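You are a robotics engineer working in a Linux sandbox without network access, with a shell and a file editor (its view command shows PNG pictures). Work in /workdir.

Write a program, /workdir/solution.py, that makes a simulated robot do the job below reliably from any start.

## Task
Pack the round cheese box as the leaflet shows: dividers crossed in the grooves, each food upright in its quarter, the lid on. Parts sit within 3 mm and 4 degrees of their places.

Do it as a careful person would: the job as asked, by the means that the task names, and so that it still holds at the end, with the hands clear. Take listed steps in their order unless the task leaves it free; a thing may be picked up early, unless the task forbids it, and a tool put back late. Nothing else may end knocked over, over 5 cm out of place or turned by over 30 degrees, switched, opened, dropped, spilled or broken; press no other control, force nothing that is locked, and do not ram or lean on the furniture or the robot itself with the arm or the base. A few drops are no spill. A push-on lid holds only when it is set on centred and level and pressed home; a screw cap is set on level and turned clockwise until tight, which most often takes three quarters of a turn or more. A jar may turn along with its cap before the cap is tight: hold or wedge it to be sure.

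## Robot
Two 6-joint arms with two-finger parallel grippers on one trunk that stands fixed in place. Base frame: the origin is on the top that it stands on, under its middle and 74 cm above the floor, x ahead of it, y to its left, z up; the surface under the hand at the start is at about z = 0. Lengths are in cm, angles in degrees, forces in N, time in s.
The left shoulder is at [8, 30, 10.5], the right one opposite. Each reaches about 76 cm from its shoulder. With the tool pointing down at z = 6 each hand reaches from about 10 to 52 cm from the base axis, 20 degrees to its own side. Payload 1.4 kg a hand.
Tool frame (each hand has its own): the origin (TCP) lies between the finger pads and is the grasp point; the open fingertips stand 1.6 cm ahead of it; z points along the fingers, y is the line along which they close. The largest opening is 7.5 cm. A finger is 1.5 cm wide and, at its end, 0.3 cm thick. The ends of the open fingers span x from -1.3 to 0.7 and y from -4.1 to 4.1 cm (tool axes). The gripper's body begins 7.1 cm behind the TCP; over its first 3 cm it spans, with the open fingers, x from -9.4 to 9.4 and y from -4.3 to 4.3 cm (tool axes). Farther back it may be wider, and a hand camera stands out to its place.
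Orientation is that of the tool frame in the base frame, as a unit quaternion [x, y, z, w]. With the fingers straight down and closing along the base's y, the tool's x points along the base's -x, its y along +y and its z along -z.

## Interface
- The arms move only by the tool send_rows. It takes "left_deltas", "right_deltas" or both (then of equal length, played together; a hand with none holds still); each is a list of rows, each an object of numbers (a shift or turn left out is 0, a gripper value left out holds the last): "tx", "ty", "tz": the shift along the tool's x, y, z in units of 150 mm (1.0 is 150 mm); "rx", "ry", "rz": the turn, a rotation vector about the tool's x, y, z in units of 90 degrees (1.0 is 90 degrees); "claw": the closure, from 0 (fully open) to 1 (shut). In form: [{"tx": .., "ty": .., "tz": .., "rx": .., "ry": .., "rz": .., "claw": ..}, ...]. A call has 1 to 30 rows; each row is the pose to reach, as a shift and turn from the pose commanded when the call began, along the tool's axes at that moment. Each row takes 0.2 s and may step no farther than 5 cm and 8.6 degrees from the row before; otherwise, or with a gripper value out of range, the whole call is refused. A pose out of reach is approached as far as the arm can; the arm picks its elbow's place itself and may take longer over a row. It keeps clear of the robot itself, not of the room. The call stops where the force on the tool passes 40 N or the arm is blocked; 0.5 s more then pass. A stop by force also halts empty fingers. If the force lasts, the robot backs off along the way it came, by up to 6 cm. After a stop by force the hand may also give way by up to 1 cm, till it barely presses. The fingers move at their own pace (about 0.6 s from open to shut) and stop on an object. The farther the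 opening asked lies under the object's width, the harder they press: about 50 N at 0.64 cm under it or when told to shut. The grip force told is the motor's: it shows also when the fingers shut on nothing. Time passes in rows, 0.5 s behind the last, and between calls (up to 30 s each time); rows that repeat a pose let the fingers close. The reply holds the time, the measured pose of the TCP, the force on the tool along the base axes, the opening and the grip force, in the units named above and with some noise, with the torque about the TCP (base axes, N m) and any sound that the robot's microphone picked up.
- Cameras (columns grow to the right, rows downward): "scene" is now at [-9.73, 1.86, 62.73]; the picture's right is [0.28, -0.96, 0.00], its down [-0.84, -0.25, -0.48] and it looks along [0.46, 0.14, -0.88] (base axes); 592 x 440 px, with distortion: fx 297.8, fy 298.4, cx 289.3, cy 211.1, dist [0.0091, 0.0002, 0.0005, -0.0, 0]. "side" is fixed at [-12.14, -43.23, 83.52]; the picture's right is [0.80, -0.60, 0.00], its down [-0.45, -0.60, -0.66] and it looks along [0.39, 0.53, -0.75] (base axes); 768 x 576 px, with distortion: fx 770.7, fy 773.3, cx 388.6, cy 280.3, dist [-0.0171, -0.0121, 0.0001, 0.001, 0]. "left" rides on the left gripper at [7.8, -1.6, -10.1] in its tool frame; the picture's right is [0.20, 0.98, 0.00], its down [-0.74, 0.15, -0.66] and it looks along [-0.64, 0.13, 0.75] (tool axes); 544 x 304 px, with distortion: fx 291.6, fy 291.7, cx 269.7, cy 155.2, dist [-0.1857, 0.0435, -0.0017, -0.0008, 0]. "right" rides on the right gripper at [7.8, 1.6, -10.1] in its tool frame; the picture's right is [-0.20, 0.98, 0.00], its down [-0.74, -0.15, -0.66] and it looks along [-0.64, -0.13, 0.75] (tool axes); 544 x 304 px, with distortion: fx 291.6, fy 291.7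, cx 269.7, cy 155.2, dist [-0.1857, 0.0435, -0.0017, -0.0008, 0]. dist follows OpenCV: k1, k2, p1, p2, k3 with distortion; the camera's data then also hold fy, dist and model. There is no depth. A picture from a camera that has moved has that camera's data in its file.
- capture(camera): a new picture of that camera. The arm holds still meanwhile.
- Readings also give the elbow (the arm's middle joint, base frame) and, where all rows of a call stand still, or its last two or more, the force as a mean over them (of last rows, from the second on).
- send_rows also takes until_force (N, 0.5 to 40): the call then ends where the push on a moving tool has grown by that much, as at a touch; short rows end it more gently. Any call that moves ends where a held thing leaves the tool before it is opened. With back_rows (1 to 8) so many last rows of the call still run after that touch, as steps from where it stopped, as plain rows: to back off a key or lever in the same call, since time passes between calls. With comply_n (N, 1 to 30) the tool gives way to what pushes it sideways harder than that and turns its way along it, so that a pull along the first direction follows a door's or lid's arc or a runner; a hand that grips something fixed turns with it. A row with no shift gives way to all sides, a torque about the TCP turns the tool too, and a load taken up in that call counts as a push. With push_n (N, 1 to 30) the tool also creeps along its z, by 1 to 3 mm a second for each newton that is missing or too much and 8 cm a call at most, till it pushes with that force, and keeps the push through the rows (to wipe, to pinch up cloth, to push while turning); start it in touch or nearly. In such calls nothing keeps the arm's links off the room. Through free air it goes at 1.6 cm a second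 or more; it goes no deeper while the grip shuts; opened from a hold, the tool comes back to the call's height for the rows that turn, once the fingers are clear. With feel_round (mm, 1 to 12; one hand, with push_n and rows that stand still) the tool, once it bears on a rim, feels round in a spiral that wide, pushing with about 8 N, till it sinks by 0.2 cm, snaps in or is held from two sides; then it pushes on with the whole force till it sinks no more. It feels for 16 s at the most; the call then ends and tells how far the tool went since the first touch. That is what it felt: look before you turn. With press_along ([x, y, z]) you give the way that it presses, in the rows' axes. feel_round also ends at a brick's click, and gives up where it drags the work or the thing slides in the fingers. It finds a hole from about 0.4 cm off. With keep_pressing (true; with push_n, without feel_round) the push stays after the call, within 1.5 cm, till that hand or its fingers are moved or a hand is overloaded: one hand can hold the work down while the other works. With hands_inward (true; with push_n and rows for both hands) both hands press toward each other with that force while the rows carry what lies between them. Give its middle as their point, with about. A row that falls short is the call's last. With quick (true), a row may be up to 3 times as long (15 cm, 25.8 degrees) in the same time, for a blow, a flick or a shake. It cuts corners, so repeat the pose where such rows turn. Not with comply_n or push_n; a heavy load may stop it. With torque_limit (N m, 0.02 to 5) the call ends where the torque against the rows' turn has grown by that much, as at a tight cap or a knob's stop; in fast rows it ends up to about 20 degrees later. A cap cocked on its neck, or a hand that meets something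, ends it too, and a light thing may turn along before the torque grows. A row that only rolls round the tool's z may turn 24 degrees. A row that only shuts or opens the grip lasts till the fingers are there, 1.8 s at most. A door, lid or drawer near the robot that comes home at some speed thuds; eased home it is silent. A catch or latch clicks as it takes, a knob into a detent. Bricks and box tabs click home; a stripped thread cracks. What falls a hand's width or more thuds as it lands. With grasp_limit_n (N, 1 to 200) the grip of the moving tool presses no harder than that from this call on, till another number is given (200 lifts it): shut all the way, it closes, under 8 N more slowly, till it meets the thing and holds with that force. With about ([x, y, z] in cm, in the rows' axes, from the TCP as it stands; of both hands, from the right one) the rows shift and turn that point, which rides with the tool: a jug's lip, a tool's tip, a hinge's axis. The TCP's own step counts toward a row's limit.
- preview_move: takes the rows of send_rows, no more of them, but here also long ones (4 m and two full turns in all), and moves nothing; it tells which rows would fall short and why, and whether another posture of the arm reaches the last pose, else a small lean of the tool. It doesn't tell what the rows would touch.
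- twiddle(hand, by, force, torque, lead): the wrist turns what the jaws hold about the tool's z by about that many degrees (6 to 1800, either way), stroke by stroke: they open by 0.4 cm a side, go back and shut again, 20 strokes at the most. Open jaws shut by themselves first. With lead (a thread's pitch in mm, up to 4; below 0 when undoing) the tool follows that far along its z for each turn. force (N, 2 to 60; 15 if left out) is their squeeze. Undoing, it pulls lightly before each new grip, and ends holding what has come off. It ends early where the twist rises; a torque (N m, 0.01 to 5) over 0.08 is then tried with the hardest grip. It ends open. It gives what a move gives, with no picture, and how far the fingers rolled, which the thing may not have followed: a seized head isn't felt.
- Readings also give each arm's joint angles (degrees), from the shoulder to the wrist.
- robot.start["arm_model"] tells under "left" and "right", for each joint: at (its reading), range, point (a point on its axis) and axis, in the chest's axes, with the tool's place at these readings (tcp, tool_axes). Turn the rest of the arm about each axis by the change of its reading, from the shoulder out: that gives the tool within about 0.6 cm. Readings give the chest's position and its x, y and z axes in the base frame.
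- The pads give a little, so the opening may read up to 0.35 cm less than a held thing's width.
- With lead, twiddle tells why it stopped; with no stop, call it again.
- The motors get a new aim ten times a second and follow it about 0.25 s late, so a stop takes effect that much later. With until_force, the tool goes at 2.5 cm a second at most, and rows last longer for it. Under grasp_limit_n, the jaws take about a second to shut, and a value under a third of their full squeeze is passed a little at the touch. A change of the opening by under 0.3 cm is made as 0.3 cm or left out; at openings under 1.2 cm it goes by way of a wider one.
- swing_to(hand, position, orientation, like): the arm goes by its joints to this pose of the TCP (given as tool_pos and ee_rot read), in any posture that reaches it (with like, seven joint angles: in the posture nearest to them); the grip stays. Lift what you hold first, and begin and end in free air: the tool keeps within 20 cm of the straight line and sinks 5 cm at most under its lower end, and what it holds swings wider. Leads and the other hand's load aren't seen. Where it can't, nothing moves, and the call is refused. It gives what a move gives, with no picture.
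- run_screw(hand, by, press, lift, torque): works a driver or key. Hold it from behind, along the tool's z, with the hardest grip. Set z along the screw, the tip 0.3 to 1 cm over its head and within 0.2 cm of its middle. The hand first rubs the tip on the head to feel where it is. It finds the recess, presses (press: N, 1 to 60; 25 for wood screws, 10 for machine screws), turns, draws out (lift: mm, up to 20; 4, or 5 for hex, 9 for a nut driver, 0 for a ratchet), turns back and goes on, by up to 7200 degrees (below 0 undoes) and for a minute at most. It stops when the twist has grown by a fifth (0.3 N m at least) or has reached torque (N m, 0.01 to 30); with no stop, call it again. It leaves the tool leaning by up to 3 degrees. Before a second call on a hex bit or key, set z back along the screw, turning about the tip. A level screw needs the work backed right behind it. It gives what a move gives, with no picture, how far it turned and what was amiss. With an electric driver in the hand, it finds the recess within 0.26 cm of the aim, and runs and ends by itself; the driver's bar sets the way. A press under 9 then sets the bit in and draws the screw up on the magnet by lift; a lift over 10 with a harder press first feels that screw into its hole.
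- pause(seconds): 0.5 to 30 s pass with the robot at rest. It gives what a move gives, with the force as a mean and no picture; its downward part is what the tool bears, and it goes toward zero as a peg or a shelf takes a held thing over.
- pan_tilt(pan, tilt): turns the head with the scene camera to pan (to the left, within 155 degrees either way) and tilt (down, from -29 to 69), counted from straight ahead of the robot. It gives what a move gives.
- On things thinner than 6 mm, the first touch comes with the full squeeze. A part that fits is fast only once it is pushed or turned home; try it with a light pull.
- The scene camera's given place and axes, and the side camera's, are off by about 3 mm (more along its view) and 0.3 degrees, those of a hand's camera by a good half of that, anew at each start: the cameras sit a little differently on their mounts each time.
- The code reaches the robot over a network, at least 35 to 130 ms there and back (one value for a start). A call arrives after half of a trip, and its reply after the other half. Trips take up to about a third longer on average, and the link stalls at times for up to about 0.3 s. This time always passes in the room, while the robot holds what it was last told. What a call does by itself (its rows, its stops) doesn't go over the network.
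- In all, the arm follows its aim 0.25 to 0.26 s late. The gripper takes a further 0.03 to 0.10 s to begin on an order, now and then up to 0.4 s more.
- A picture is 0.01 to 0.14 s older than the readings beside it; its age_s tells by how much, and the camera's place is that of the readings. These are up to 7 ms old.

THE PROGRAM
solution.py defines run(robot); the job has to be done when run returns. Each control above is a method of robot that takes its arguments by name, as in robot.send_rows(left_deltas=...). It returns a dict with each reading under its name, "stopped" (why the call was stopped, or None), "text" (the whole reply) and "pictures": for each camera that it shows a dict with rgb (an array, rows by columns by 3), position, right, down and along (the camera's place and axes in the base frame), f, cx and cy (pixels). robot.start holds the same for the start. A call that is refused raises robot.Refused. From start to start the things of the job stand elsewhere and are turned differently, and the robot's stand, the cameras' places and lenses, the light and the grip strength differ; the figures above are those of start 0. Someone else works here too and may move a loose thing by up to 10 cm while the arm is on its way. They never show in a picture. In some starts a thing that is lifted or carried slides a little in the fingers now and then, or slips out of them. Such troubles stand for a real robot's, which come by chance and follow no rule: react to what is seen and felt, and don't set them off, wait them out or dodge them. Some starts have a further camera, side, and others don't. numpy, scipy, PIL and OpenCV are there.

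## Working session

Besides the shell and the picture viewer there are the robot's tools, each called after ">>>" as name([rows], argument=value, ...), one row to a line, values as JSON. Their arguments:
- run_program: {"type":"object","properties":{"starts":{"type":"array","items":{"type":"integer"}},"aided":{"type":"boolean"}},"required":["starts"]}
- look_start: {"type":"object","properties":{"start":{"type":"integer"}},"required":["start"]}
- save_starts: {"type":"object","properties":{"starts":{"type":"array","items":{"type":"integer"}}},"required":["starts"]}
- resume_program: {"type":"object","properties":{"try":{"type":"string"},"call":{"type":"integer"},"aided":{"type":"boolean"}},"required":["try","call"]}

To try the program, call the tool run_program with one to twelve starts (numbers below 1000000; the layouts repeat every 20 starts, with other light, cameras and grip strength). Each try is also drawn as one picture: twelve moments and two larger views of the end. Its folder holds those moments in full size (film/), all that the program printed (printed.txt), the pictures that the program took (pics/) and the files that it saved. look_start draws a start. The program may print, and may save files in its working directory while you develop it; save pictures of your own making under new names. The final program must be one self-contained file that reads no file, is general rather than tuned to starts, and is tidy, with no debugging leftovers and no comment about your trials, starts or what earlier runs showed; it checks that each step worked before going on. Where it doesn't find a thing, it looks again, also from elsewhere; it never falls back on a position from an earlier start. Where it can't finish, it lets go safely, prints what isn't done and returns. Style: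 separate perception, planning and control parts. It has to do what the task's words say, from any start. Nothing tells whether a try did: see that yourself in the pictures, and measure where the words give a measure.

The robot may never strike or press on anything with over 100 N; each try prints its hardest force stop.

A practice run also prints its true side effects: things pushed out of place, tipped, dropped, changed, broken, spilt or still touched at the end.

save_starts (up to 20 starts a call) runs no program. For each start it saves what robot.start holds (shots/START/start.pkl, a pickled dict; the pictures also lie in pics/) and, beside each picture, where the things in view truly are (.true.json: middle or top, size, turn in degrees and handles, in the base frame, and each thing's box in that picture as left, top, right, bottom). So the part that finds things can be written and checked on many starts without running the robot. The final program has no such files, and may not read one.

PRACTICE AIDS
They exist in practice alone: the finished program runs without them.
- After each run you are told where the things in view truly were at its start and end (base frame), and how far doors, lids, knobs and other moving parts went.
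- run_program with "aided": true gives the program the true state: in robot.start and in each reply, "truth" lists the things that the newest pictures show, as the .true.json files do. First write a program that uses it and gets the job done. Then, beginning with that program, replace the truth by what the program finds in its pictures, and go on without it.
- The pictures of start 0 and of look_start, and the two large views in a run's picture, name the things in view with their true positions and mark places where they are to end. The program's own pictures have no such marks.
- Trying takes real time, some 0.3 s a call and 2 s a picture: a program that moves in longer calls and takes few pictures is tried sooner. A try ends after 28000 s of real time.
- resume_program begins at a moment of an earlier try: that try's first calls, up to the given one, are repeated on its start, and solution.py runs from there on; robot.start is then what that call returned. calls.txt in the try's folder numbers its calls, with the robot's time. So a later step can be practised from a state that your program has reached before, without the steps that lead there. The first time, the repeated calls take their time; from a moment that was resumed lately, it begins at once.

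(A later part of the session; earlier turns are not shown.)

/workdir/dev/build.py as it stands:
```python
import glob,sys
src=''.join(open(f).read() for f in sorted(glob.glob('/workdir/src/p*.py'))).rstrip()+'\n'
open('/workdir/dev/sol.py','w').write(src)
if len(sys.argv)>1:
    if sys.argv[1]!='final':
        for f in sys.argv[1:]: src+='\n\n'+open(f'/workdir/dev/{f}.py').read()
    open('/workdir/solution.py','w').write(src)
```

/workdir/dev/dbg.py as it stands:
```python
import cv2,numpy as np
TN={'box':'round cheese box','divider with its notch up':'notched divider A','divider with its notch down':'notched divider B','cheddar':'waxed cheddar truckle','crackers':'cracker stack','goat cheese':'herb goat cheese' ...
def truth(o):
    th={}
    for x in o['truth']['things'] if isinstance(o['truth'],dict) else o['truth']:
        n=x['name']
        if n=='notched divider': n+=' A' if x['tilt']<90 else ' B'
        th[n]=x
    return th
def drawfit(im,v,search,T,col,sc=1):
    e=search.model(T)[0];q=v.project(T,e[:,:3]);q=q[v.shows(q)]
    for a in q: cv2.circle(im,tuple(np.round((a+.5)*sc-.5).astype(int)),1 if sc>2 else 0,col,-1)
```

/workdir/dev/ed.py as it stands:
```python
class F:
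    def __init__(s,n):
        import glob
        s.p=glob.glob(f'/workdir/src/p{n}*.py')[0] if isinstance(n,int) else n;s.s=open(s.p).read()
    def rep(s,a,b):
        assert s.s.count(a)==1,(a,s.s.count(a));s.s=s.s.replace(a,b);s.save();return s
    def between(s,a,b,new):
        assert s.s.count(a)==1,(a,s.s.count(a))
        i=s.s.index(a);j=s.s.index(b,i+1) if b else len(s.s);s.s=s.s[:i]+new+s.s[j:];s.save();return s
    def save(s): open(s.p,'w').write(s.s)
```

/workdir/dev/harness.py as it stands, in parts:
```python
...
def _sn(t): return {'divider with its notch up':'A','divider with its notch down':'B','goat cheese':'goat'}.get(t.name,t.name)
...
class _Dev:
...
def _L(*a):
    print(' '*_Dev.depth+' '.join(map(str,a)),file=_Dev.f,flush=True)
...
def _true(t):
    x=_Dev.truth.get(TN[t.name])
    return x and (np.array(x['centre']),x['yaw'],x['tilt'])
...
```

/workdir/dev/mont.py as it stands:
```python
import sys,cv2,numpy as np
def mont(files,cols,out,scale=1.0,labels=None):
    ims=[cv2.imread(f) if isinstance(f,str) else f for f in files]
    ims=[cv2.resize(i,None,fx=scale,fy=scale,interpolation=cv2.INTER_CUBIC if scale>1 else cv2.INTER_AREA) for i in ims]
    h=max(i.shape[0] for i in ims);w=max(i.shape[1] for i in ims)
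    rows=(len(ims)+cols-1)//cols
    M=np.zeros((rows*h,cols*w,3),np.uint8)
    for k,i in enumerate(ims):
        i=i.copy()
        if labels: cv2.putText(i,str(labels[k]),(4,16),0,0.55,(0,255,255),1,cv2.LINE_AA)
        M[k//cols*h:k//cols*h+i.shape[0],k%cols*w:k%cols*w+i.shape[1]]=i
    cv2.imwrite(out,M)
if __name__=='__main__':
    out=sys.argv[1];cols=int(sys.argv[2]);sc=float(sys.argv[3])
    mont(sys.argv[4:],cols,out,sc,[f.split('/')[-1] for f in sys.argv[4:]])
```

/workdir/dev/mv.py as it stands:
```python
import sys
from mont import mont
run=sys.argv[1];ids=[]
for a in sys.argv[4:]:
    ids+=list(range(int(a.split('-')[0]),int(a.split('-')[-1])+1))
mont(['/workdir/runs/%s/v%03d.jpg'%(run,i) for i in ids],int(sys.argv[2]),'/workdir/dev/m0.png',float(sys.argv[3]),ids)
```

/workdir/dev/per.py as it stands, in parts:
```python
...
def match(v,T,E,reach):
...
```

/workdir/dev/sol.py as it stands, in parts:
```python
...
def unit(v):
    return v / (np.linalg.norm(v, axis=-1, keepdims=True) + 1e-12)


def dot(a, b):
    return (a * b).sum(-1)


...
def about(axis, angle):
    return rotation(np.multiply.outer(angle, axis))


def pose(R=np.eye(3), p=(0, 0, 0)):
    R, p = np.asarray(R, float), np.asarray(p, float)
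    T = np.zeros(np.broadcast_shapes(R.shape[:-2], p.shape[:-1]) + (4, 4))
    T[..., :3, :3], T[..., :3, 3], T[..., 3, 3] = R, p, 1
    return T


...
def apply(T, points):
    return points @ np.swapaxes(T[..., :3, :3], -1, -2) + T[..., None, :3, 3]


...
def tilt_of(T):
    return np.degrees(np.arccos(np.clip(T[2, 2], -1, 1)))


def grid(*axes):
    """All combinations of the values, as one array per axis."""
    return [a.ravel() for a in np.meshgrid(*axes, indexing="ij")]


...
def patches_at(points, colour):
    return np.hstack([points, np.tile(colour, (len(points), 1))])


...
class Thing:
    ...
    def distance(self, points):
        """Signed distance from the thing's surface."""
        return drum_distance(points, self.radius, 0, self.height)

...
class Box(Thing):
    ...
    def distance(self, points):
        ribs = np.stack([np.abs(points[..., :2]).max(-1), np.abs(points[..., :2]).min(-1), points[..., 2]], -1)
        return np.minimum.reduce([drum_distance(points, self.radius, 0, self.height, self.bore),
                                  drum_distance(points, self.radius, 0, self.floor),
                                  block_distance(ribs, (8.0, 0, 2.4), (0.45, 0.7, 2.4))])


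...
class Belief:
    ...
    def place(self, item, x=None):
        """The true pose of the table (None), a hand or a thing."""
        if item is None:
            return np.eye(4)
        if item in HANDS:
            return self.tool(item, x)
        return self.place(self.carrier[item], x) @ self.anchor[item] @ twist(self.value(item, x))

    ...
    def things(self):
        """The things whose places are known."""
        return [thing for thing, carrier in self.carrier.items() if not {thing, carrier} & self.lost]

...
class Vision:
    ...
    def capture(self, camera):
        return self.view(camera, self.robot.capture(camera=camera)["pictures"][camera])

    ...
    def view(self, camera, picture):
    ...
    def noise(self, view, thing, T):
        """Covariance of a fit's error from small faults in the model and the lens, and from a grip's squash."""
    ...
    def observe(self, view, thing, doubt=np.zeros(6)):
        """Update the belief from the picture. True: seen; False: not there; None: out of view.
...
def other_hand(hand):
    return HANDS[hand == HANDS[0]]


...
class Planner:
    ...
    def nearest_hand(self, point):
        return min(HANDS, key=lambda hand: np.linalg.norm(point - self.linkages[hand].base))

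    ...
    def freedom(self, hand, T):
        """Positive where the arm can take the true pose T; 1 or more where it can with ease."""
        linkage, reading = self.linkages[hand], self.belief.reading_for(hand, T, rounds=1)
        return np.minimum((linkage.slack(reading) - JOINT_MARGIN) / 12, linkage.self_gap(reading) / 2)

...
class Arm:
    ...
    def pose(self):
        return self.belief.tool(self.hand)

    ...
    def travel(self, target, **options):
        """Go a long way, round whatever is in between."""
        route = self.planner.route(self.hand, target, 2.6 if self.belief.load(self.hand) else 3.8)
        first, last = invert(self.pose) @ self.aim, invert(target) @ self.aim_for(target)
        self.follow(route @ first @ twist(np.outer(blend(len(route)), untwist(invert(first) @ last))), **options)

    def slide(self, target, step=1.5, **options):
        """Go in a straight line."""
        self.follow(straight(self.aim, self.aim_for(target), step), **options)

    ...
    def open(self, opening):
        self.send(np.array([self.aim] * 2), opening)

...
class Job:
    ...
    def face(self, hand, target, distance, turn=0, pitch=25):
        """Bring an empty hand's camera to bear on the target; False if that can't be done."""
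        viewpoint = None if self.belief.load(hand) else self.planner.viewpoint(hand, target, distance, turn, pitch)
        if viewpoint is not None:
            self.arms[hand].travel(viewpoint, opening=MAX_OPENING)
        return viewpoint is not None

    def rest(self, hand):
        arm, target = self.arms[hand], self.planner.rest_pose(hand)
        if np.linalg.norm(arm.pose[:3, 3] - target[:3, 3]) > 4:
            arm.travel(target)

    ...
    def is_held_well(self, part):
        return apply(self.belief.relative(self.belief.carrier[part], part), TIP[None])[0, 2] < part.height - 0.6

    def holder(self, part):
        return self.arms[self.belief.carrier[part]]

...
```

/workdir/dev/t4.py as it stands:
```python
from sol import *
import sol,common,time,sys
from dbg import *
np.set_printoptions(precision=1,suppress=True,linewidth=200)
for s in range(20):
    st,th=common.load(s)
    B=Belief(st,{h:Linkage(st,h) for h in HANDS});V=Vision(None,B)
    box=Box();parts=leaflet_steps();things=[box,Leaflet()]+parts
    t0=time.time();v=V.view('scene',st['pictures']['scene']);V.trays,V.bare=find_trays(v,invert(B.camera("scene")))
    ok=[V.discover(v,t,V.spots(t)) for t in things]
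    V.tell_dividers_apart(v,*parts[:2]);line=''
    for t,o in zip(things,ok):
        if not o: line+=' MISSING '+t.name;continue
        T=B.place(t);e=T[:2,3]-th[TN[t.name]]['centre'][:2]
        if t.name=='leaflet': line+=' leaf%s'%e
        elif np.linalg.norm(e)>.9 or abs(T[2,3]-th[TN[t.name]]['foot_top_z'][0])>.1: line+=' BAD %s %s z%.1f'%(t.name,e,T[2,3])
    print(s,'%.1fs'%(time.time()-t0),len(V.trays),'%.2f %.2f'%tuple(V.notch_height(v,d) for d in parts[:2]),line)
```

View /workdir/dev/m0.png

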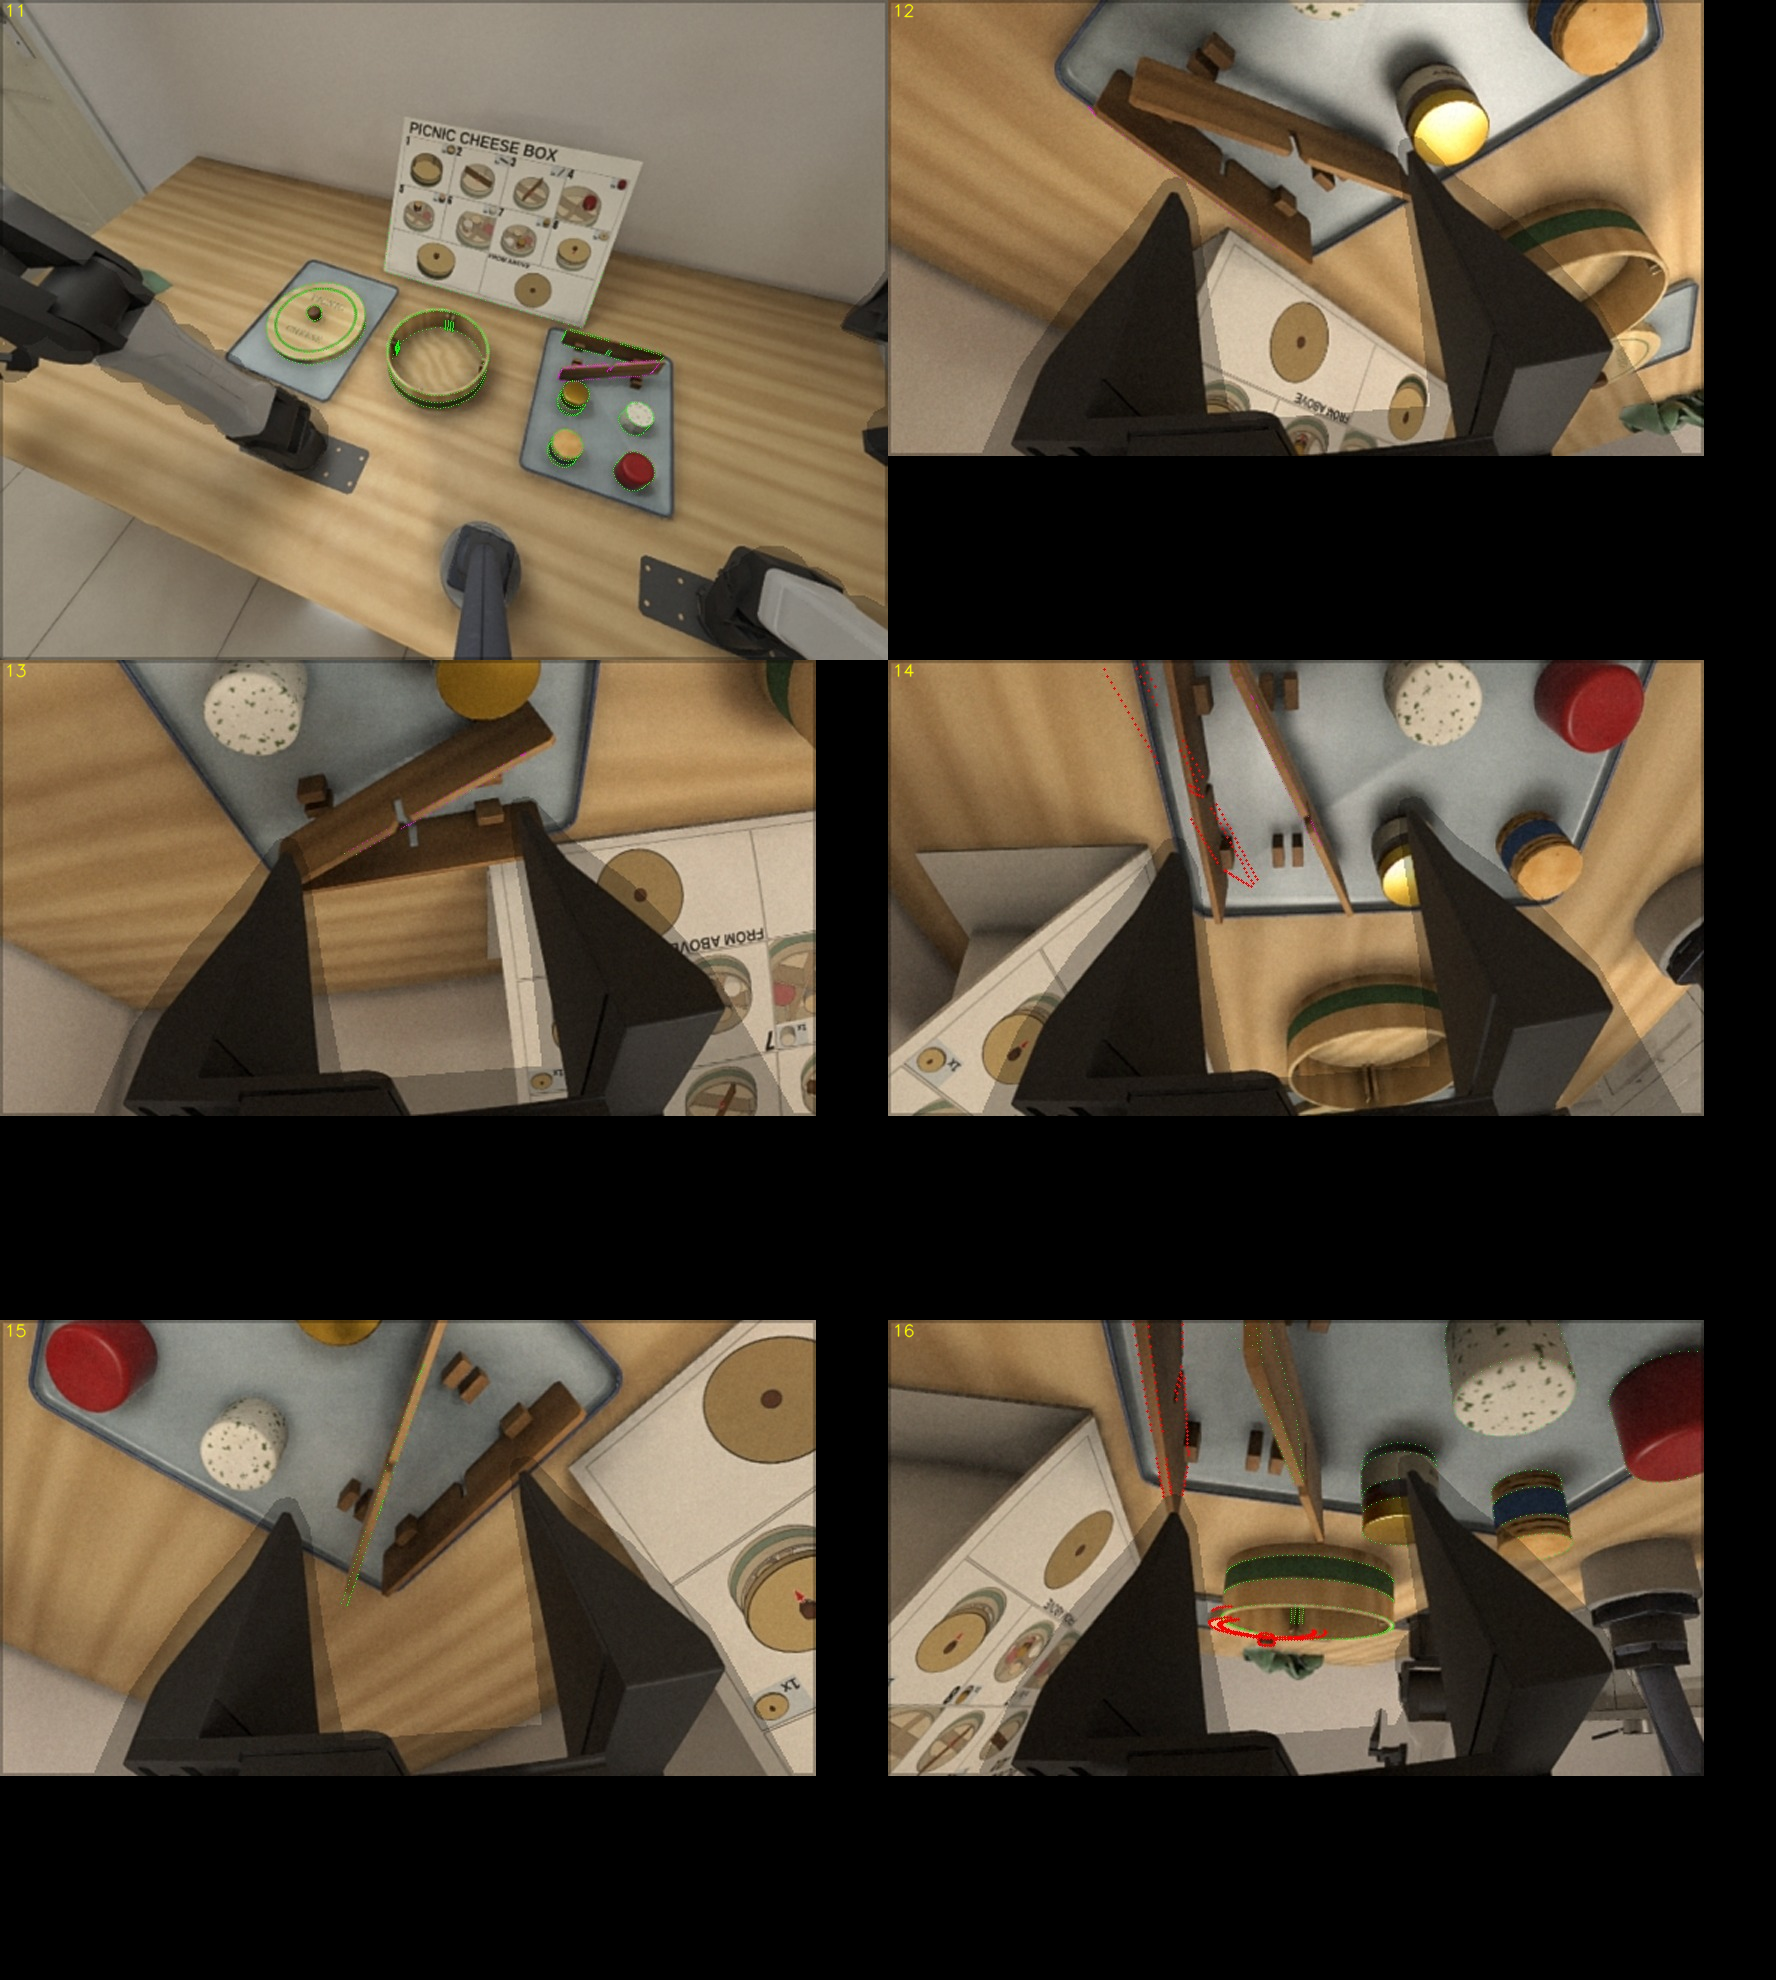

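```bash
cd /workdir/dev; cat > st.py <<'E'
import re,glob,sys,collections,numpy as np
D=collections.defaultdict(list)
for f in sorted(sum([glob.glob('/workdir/runs/%s*/dev.txt'%p) for p in sys.argv[1:]],[])):
    cam=None;ctx=''
    for l in open(f):
        m=re.match(r'\s*PIC (\d+) (\w+)',l)
        if m: cam='scene' if m[2]=='scene' else 'hand';pic=m[1]
        m=re.match(r'\s*obs (\w+) (ok|FAIL) n(\d+) q([\d.]+) c([\w.]+)',l)
        if m: D[m[1],cam].append((m[2]=='ok',int(m[3]),float(m[4]),float(m[5]),f.split('/')[3]+':'+pic))
for k in sorted(D):
    a=np.array([x[:4] for x in D[k]]);ok=a[:,0]>0
    print(k,'n',len(a),'fail',(~ok).sum(),'q%',np.percentile(a[ok,2],[1,5,50]).round(2),'c%',np.nanpercentile(a[ok,3],[1,5,50]).round(2),'| colour-only fails',[(x[2],x[3],x[4]) for x in D[k] if not x[0] and x[2]>.55 and x[3]<.3][:3], sum(1 for x in D[k] if not x[0] and x[2]>.55 and x[3]<.3))
E
python st.py 012 014 015
```

```text
('A', 'hand') n 183 fail 14 q% [0.52 0.6  0.87] c% [0.44 0.48 0.8 ] | colour-only fails [] 0
('A', 'scene') n 38 fail 4 q% [0.57 0.59 0.9 ] c% [0.56 0.62 0.81] | colour-only fails [] 0
('B', 'hand') n 219 fail 46 q% [0.55 0.62 0.89] c% [0.31 0.34 0.81] | colour-only fails [(0.86, 0.21, '012_start42:43'), (0.64, 0.24, '012_start42:50'), (1.0, 0.24, '012_start51:46')] 38
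('B', 'scene') n 45 fail 0 q% [0.58 0.7  0.82] c% [0.67 0.71 0.86] | colour-only fails [] 0
('box', 'hand') n 803 fail 7 q% [0.69 0.8  0.89] c% [0.61 0.72 0.87] | colour-only fails [(0.91, 0.29, '012_start50:34'), (0.91, 0.29, '012_start50:34')] 2
('box', 'scene') n 204 fail 60 q% [0.56 0.59 0.7 ] c% [0.32 0.36 0.63] | colour-only fails [(0.85, 0.26, '012_start42:64'), (0.85, 0.26, '012_start42:64'), (0.86, 0.25, '012_start42:71')] 59
('cheddar', 'hand') n 216 fail 1 q% [0.72 0.79 0.93] c% [0.51 0.57 0.75] | colour-only fails [] 0
('cheddar', 'scene') n 11 fail 3 q% [0.89 0.9  1.  ] c% [0.81 0.82 0.84] | colour-only fails [(0.6, 0.21, '012_start43:23'), (0.69, 0.25, '012_start43:44'), (0.63, 0.22, '012_start43:48')] 3
('crackers', 'hand') n 202 fail 0 q% [0.73 0.75 0.85] c% [0.43 0.47 0.78] | colour-only fails [] 0
('crackers', 'scene') n 8 fail 0 q% [0.71 0.71 0.76] c% [0.69 0.7  0.74] | colour-only fails [] 0
('goat', 'hand') n 210 fail 5 q% [0.63 0.66 0.78] c% [0.51 0.56 0.7 ] | colour-only fails [(1.0, 0.27, '012_start42:34'), (0.94, 0.23, '012_start44:34'), (0.94, 0.23, '012_start51:37')] 4
('goat', 'scene') n 22 fail 15 q% [0.77 0.78 0.86] c% [0.75 0.75 0.76] | colour-only fails [] 0
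('jar', 'hand') n 220 fail 13 q% [0.63 0.66 0.82] c% [0.68 0.7  0.89] | colour-only fails [(0.61, 0.25, '012_start40:17'), (0.81, 0.22, '012_start47:48'), (0.71, 0.2, '014_start60:22')] 4
('jar', 'scene') n 7 fail 0 q% [0.63 0.65 0.73] c% [0.76 0.78 0.86] | colour-only fails [] 0
('leaflet', 'scene') n 8 fail 1 q% [1. 1. 1.] c% [0.62 0.64 0.7 ] | colour-only fails [] 0
('lid', 'hand') n 236 fail 76 q% [0.67 0.73 0.81] c% [0.56 0.61 0.7 ] | colour-only fails [(0.77, 0.24, '012_start51:30')] 1
('lid', 'scene') n 42 fail 2 q% [0.64 0.69 0.8 ] c% [0.76 0.77 0.86] | colour-only fails [] 0
```

```bash
cd /workdir/runs; grep -B1 "obs box FAIL.* q0.[6-9]" 01[245]*/dev.txt | grep -v "^--" | cut -c1-110 | awk 'NR%2==0' | awk -F'[/:]' '{print $1}' | sort | uniq -c; grep -B8 -A3 "PIC 64" 012_start42/dev.txt | cut -c1-150; cd ../dev; python mv.py 012_start42 2 1 64 43;cp m0.png m1.png; python mv.py 012_start50 2 1 34 35
```

```text
      8 012_start42
      2 012_start43
      7 012_start44
     21 012_start46
      1 012_start50
      3 012_start51
      4 012_start53
      1 012_start54
   PIC 62 left #176
     obs lid ok n212 q0.83 c0.71 off [0.04 0.01 0.04] [0.2 0.2 -0.0] est [-24.88 1.48 8.88] tilt0.7 err [-0.12 -0.35 0.03] tilt1
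  > place_fitting lid [0.00 0.00 0.00]y-127.5 p0.0 r180.0
   > travel [27.38 15.88 10.61]y-34.8 p19.7 r-0.2
    #177 t363 l 18 rows   rd [27.40 15.80 10.37]y-37.1 p20.1 r0.5 F [1 1 -1] w 2.48 34.4  
   PIC 63 left #178
     obs box out of view
     obs lid ok n209 q0.80 c0.72 off [-0.01 -0.02 -0.62] [-0.0 0.2 0.0] est [-0.20 0.05 8.30] tilt0.5 err [-0.09 -0.14 0.10] tilt1
   PIC 64 scene #179
     obs box FAIL n96 q0.85 c0.26 off [-0.10 -0.07 0.09] [-0.1 -0.0 -0.0] est [27.93 15.49 2.78] tilt0.2 yaw-87.3 TRUE [27.6 15.6 2.8] yaw-87.0
     obs box FAIL n96 q0.85 c0.26 off [-0.10 -0.07 0.09] [-0.1 -0.0 -0.0] est [27.93 15.49 2.78] tilt0.2 yaw-87.3 TRUE [27.6 15.6 2.8] yaw-87.0
   SETBACK the box is not where it was expected
```

View /workdir/dev/m1.png

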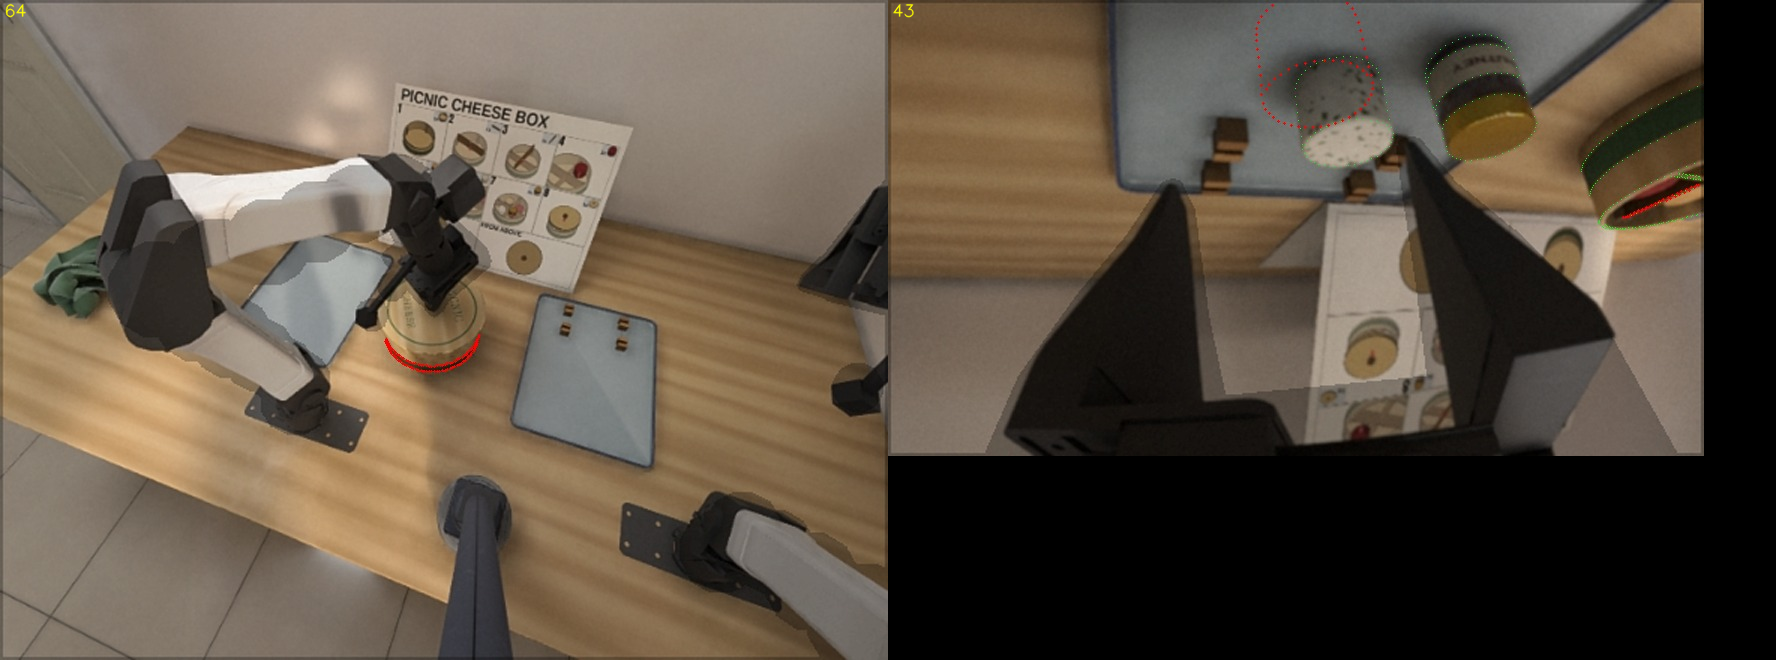

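```bash
cd /workdir/dev; python st.py 014 015 | cut -c1-200; grep -n "band" ../src_v2/p1_models.py
```

```text
('A', 'hand') n 93 fail 14 q% [0.5  0.57 0.85] c% [0.42 0.46 0.76] | colour-only fails [] 0
('A', 'scene') n 25 fail 4 q% [0.57 0.58 0.86] c% [0.64 0.64 0.85] | colour-only fails [] 0
('B', 'hand') n 116 fail 39 q% [0.51 0.58 0.81] c% [0.31 0.32 0.78] | colour-only fails [(0.87, 0.25, '014_start60:14'), (0.84, 0.28, '014_start60:15'), (0.89, 0.28, '015_start62:16')] 32
('B', 'scene') n 32 fail 0 q% [0.56 0.67 0.8 ] c% [0.7  0.72 0.85] | colour-only fails [] 0
('box', 'hand') n 240 fail 3 q% [0.65 0.78 0.89] c% [0.6  0.71 0.89] | colour-only fails [] 0
('box', 'scene') n 50 fail 0 q% [0.57 0.59 0.69] c% [0.67 0.68 0.8 ] | colour-only fails [] 0
('cheddar', 'hand') n 63 fail 1 q% [0.76 0.78 0.94] c% [0.51 0.54 0.76] | colour-only fails [] 0
('cheddar', 'scene') n 8 fail 0 q% [0.89 0.9  1.  ] c% [0.81 0.82 0.84] | colour-only fails [] 0
('crackers', 'hand') n 67 fail 0 q% [0.69 0.74 0.86] c% [0.42 0.45 0.77] | colour-only fails [] 0
('crackers', 'scene') n 8 fail 0 q% [0.71 0.71 0.76] c% [0.69 0.7  0.74] | colour-only fails [] 0
('goat', 'hand') n 59 fail 1 q% [0.65 0.68 0.78] c% [0.56 0.58 0.67] | colour-only fails [(0.62, 0.11, '015_start66:20')] 1
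('goat', 'scene') n 12 fail 5 q% [0.77 0.78 0.86] c% [0.75 0.75 0.76] | colour-only fails [] 0
('jar', 'hand') n 62 fail 2 q% [0.65 0.69 0.86] c% [0.67 0.72 0.88] | colour-only fails [(0.71, 0.2, '014_start60:22'), (0.84, 0.17, '014_start60:55')] 2
('jar', 'scene') n 7 fail 0 q% [0.63 0.65 0.73] c% [0.76 0.78 0.86] | colour-only fails [] 0
('leaflet', 'scene') n 8 fail 1 q% [1. 1. 1.] c% [0.62 0.64 0.7 ] | colour-only fails [] 0
('lid', 'hand') n 82 fail 32 q% [0.71 0.73 0.79] c% [0.55 0.56 0.83] | colour-only fails [] 0
('lid', 'scene') n 18 fail 0 q% [0.68 0.69 0.82] c% [0.76 0.76 0.82] | colour-only fails [] 0
218:    band = (-0.8, -0.38, -0.04, 0.5, 0.22, 0.18)
255:        return np.vstack([patches_at(facing(spokes(24), eye, 8.75) * 8.75 + 2.27 * Z, self.band),
```

```bash
cd /workdir/dev; grep -n "band" ../runs/012_start42/solution.py ../runs/012_start46/solution.py; grep -A3 "place_lid" ../runs/01[45]*/dev.txt -A12 | grep "obs box" | cut -c1-120
```

```text
../runs/012_start42/solution.py:346:    band = (-0.95, -0.5, -0.12, 0.45, 0.2, 0.16)
../runs/012_start42/solution.py:383:        return np.vstack([patches_at(facing(spokes(24), eye, 8.75) * 8.75 + 2.27 * Z, self.band),
../runs/012_start46/solution.py:346:    band = (-0.95, -0.5, -0.12, 0.45, 0.2, 0.16)
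../runs/012_start46/solution.py:383:        return np.vstack([patches_at(facing(spokes(24), eye, 8.75) * 8.75 + 2.27 * Z, self.band),
../runs/014_start60/dev.txt-      obs box out of view
../runs/014_start60/dev.txt-     obs box ok n124 q0.80 c0.67 off [-0.11 0.00 0.01] [-0.0 -0.0 -0.0] est [28.36 14.92 2.7
../runs/014_start63/dev.txt-      obs box out of view
../runs/014_start63/dev.txt-     obs box ok n118 q0.73 c0.67 off [-0.19 -0.05 0.06] [-0.1 -0.0 0.0] est [30.68 10.13 2.7
../runs/015_start61/dev.txt-      obs box out of view
../runs/015_start61/dev.txt-     obs box ok n130 q0.77 c0.71 off [-0.06 0.00 0.10] [-0.1 0.0 0.0] est [31.79 10.39 2.79]
../runs/015_start66/dev.txt-      obs box out of view
../runs/015_start66/dev.txt-     obs box ok n124 q0.79 c0.69 off [-0.18 -0.02 -0.09] [0.1 -0.0 0.0] est [31.11 10.08 2.7
../runs/015_start67/dev.txt-      obs box out of view
../runs/015_start67/dev.txt-     obs box ok n131 q0.75 c0.76 off [-0.06 -0.14 0.08] [-0.1 -0.1 -0.0] est [27.90 30.85 2.
```

```bash
cd /workdir/dev; cp -r ../src ../src_v3; cat > e.py <<'E'
from ed import F
F(1).rep('''        x, z = grid((-7.4, -5, -2.5, 2.5, 5, 7.4), (1.2, 3.2))
        return patches_at(np.c_[x, 0 * x, z], self.colour)
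''','''        """On its face; seen edge-on, that mirrors its surroundings, and then on its upper edge."""
        x, z = grid((-7.4, -5, -2.5, 2.5, 5, 7.4), (1.2, 3.2))
        if abs(unit(eye)[1]) < 0.2:
            z = 0 * x + self.height * (eye[2] > 0)
        return patches_at(np.c_[x, 0 * x, z], self.colour)
''')
F(2).between('''        steps = np.arange(0.5, 14, 0.3)[:, None]
''','''    def noise(self''','''
        def test(points):
            clear = np.ones(len(points), bool)
            for other, frame in others:
                start, middle = apply(frame @ T, points), other.height / 2 * Z
                sight, reach = apply(frame, eye[None]) - start, np.hypot(other.radius, other.height / 2)
                nearest = dot(middle - start, unit(sight))[:, None]
                close = np.linalg.norm(start + nearest * unit(sight) - middle, axis=1) < reach
                steps = np.clip(nearest + np.arange(-reach, reach, 0.3), 0.5, np.linalg.norm(sight, axis=1)[:, None])
                rays = start[close, None] + steps[close, :, None] * unit(sight)[close, None]
                clear[close] &= other.distance(rays).min(1) > 0.08
            return clear
        return test

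''')
E
python e.py; cat > x8.py <<'E'
_ch=Job.check_hold
def _ch2(self,part,*also):
    B=self.belief
    if not hasattr(self,'_todo'):
        self._rnd=np.random.default_rng(int(abs(B.reading['left'][0,3])*1000))
        self._todo=[*self.dividers,*self.dividers];self._n=0
    if part in self._todo and not also and self.is_held_well(part) and tilt_of(B.place(part))<30:
        self._todo.remove(part);arm=self.holder(part);r=self._rnd;k=r.integers(5)
        if k==1: arm.slide(pose(p=np.r_[r.uniform(-.5,.5,2),0])@arm.pose@pose(about(Z,r.uniform(-8,8))))
        if k==2: arm.slide(arm.pose@pose(about(Z,r.choice([-1,1])*r.choice([8,20]))))
        if k==3: arm.slide(arm.pose@pose(about(X,r.uniform(-8,8))@about(Y,r.uniform(-10,10))))
        if k==4:
            f=r.uniform(.15,1);v=(B.place(self.box)[:3,3]-B.place(part)[:3,3])*(1,1,0)
            T=pose(p=f*v)@arm.pose
            if self.planner.freedom(arm.hand,T)>0: arm.travel(T)
        _L('SABOTAGE',_sn(part),k);arm.open(arm.span+.8)
    return _ch(self,part,*also)
Job.check_hold=_ch2
_ex=Job.examine
def _ex2(self,part):
    B,V=self.belief,self.vision;t=_true(part);mid=self.middle(part)
    if self._n<len([1 for l in open('dev.txt') if 'SABOTAGE' in l]):
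        self._n+=1;ep={'part':self.parts.index(part),'views':[],'first':mid}
        def shot(c):
            o=V.robot.capture(camera=c);v=V.view(c,o['pictures'][c])
            for th in B.things():
                if th not in (part,self.leaflet): V.observe(v,th)
            ep['views'].append((c,o['pictures'][c],pickle.dumps((B.mean,B.cov,B.reading,B.opening,B.head)),[x for x in o['truth']]))
        shot('scene')
        D=[np.array(x['centre']) for x in ep['views'][0][3] if x['name'].startswith('notched')]
        if D:
            oth=self.middle([d for d in self.dividers if d is not part][0]);c=max(D,key=lambda c:np.linalg.norm(c-oth));ep['true']=c
            if np.linalg.norm(c-mid)>5: mid=c
        hand=self.planner.nearest_hand(mid);self.rest(other_hand(hand))
        for turn,pitch in ((-70,5),(-35,10),(0,15),(35,10),(70,5)):
            if self.face(hand,mid,26,turn,pitch): shot(hand)
        ep['call']=_Dev.ncall
        import copy as _c
        ep['belief']={'slots':{(k.name if isinstance(k,Thing) else k):v for k,v in B.slots.items()},'carrier':{k.name:getattr(v,'name',v) for k,v in B.carrier.items()},'anchor':{k.name:v for k,v in B.anchor.items()},'dropped':{k.name:v for k,v in B.dropped_at.items()},'filled':set(self.box.filled),'trays':V.trays,'origin':self.origins.get(part),'start':_Dev.log[0][2]}
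        pickle.dump(ep,open('ep%d.pkl'%self._n,'wb'))
    return _ex(self,part)
Job.examine=_ex2
_pk=Job.pack
class _End(Exception): pass
def _pk2(self,part):
    if part in self.foods: raise _End
    return _pk(self,part)
Job.pack=_pk2
Job.give_up=lambda s:0
ATTEMPTS=7
E
python build.py harness x8; python t4.py 2>&1 | tail -5
```

```text
15 5.7s 3 0.33 -0.44  leaf[-9.9 -0.6]
16 4.9s 2 0.27 -0.40  leaf[-9.1  0.3] BAD divider with its notch down [0.9 0.4] z0.2 BAD lid [0.3 0.5] z0.3
17 6.2s 2 0.30 -0.32  leaf[-9.3  0.3]
18 5.4s 2 0.18 -0.31  leaf[-8.9 -0. ] MISSING lid
19 4.8s 2 0.25 -0.34  leaf[-9.6 -0.3] BAD lid [-0.1  0.5] z0.3
```

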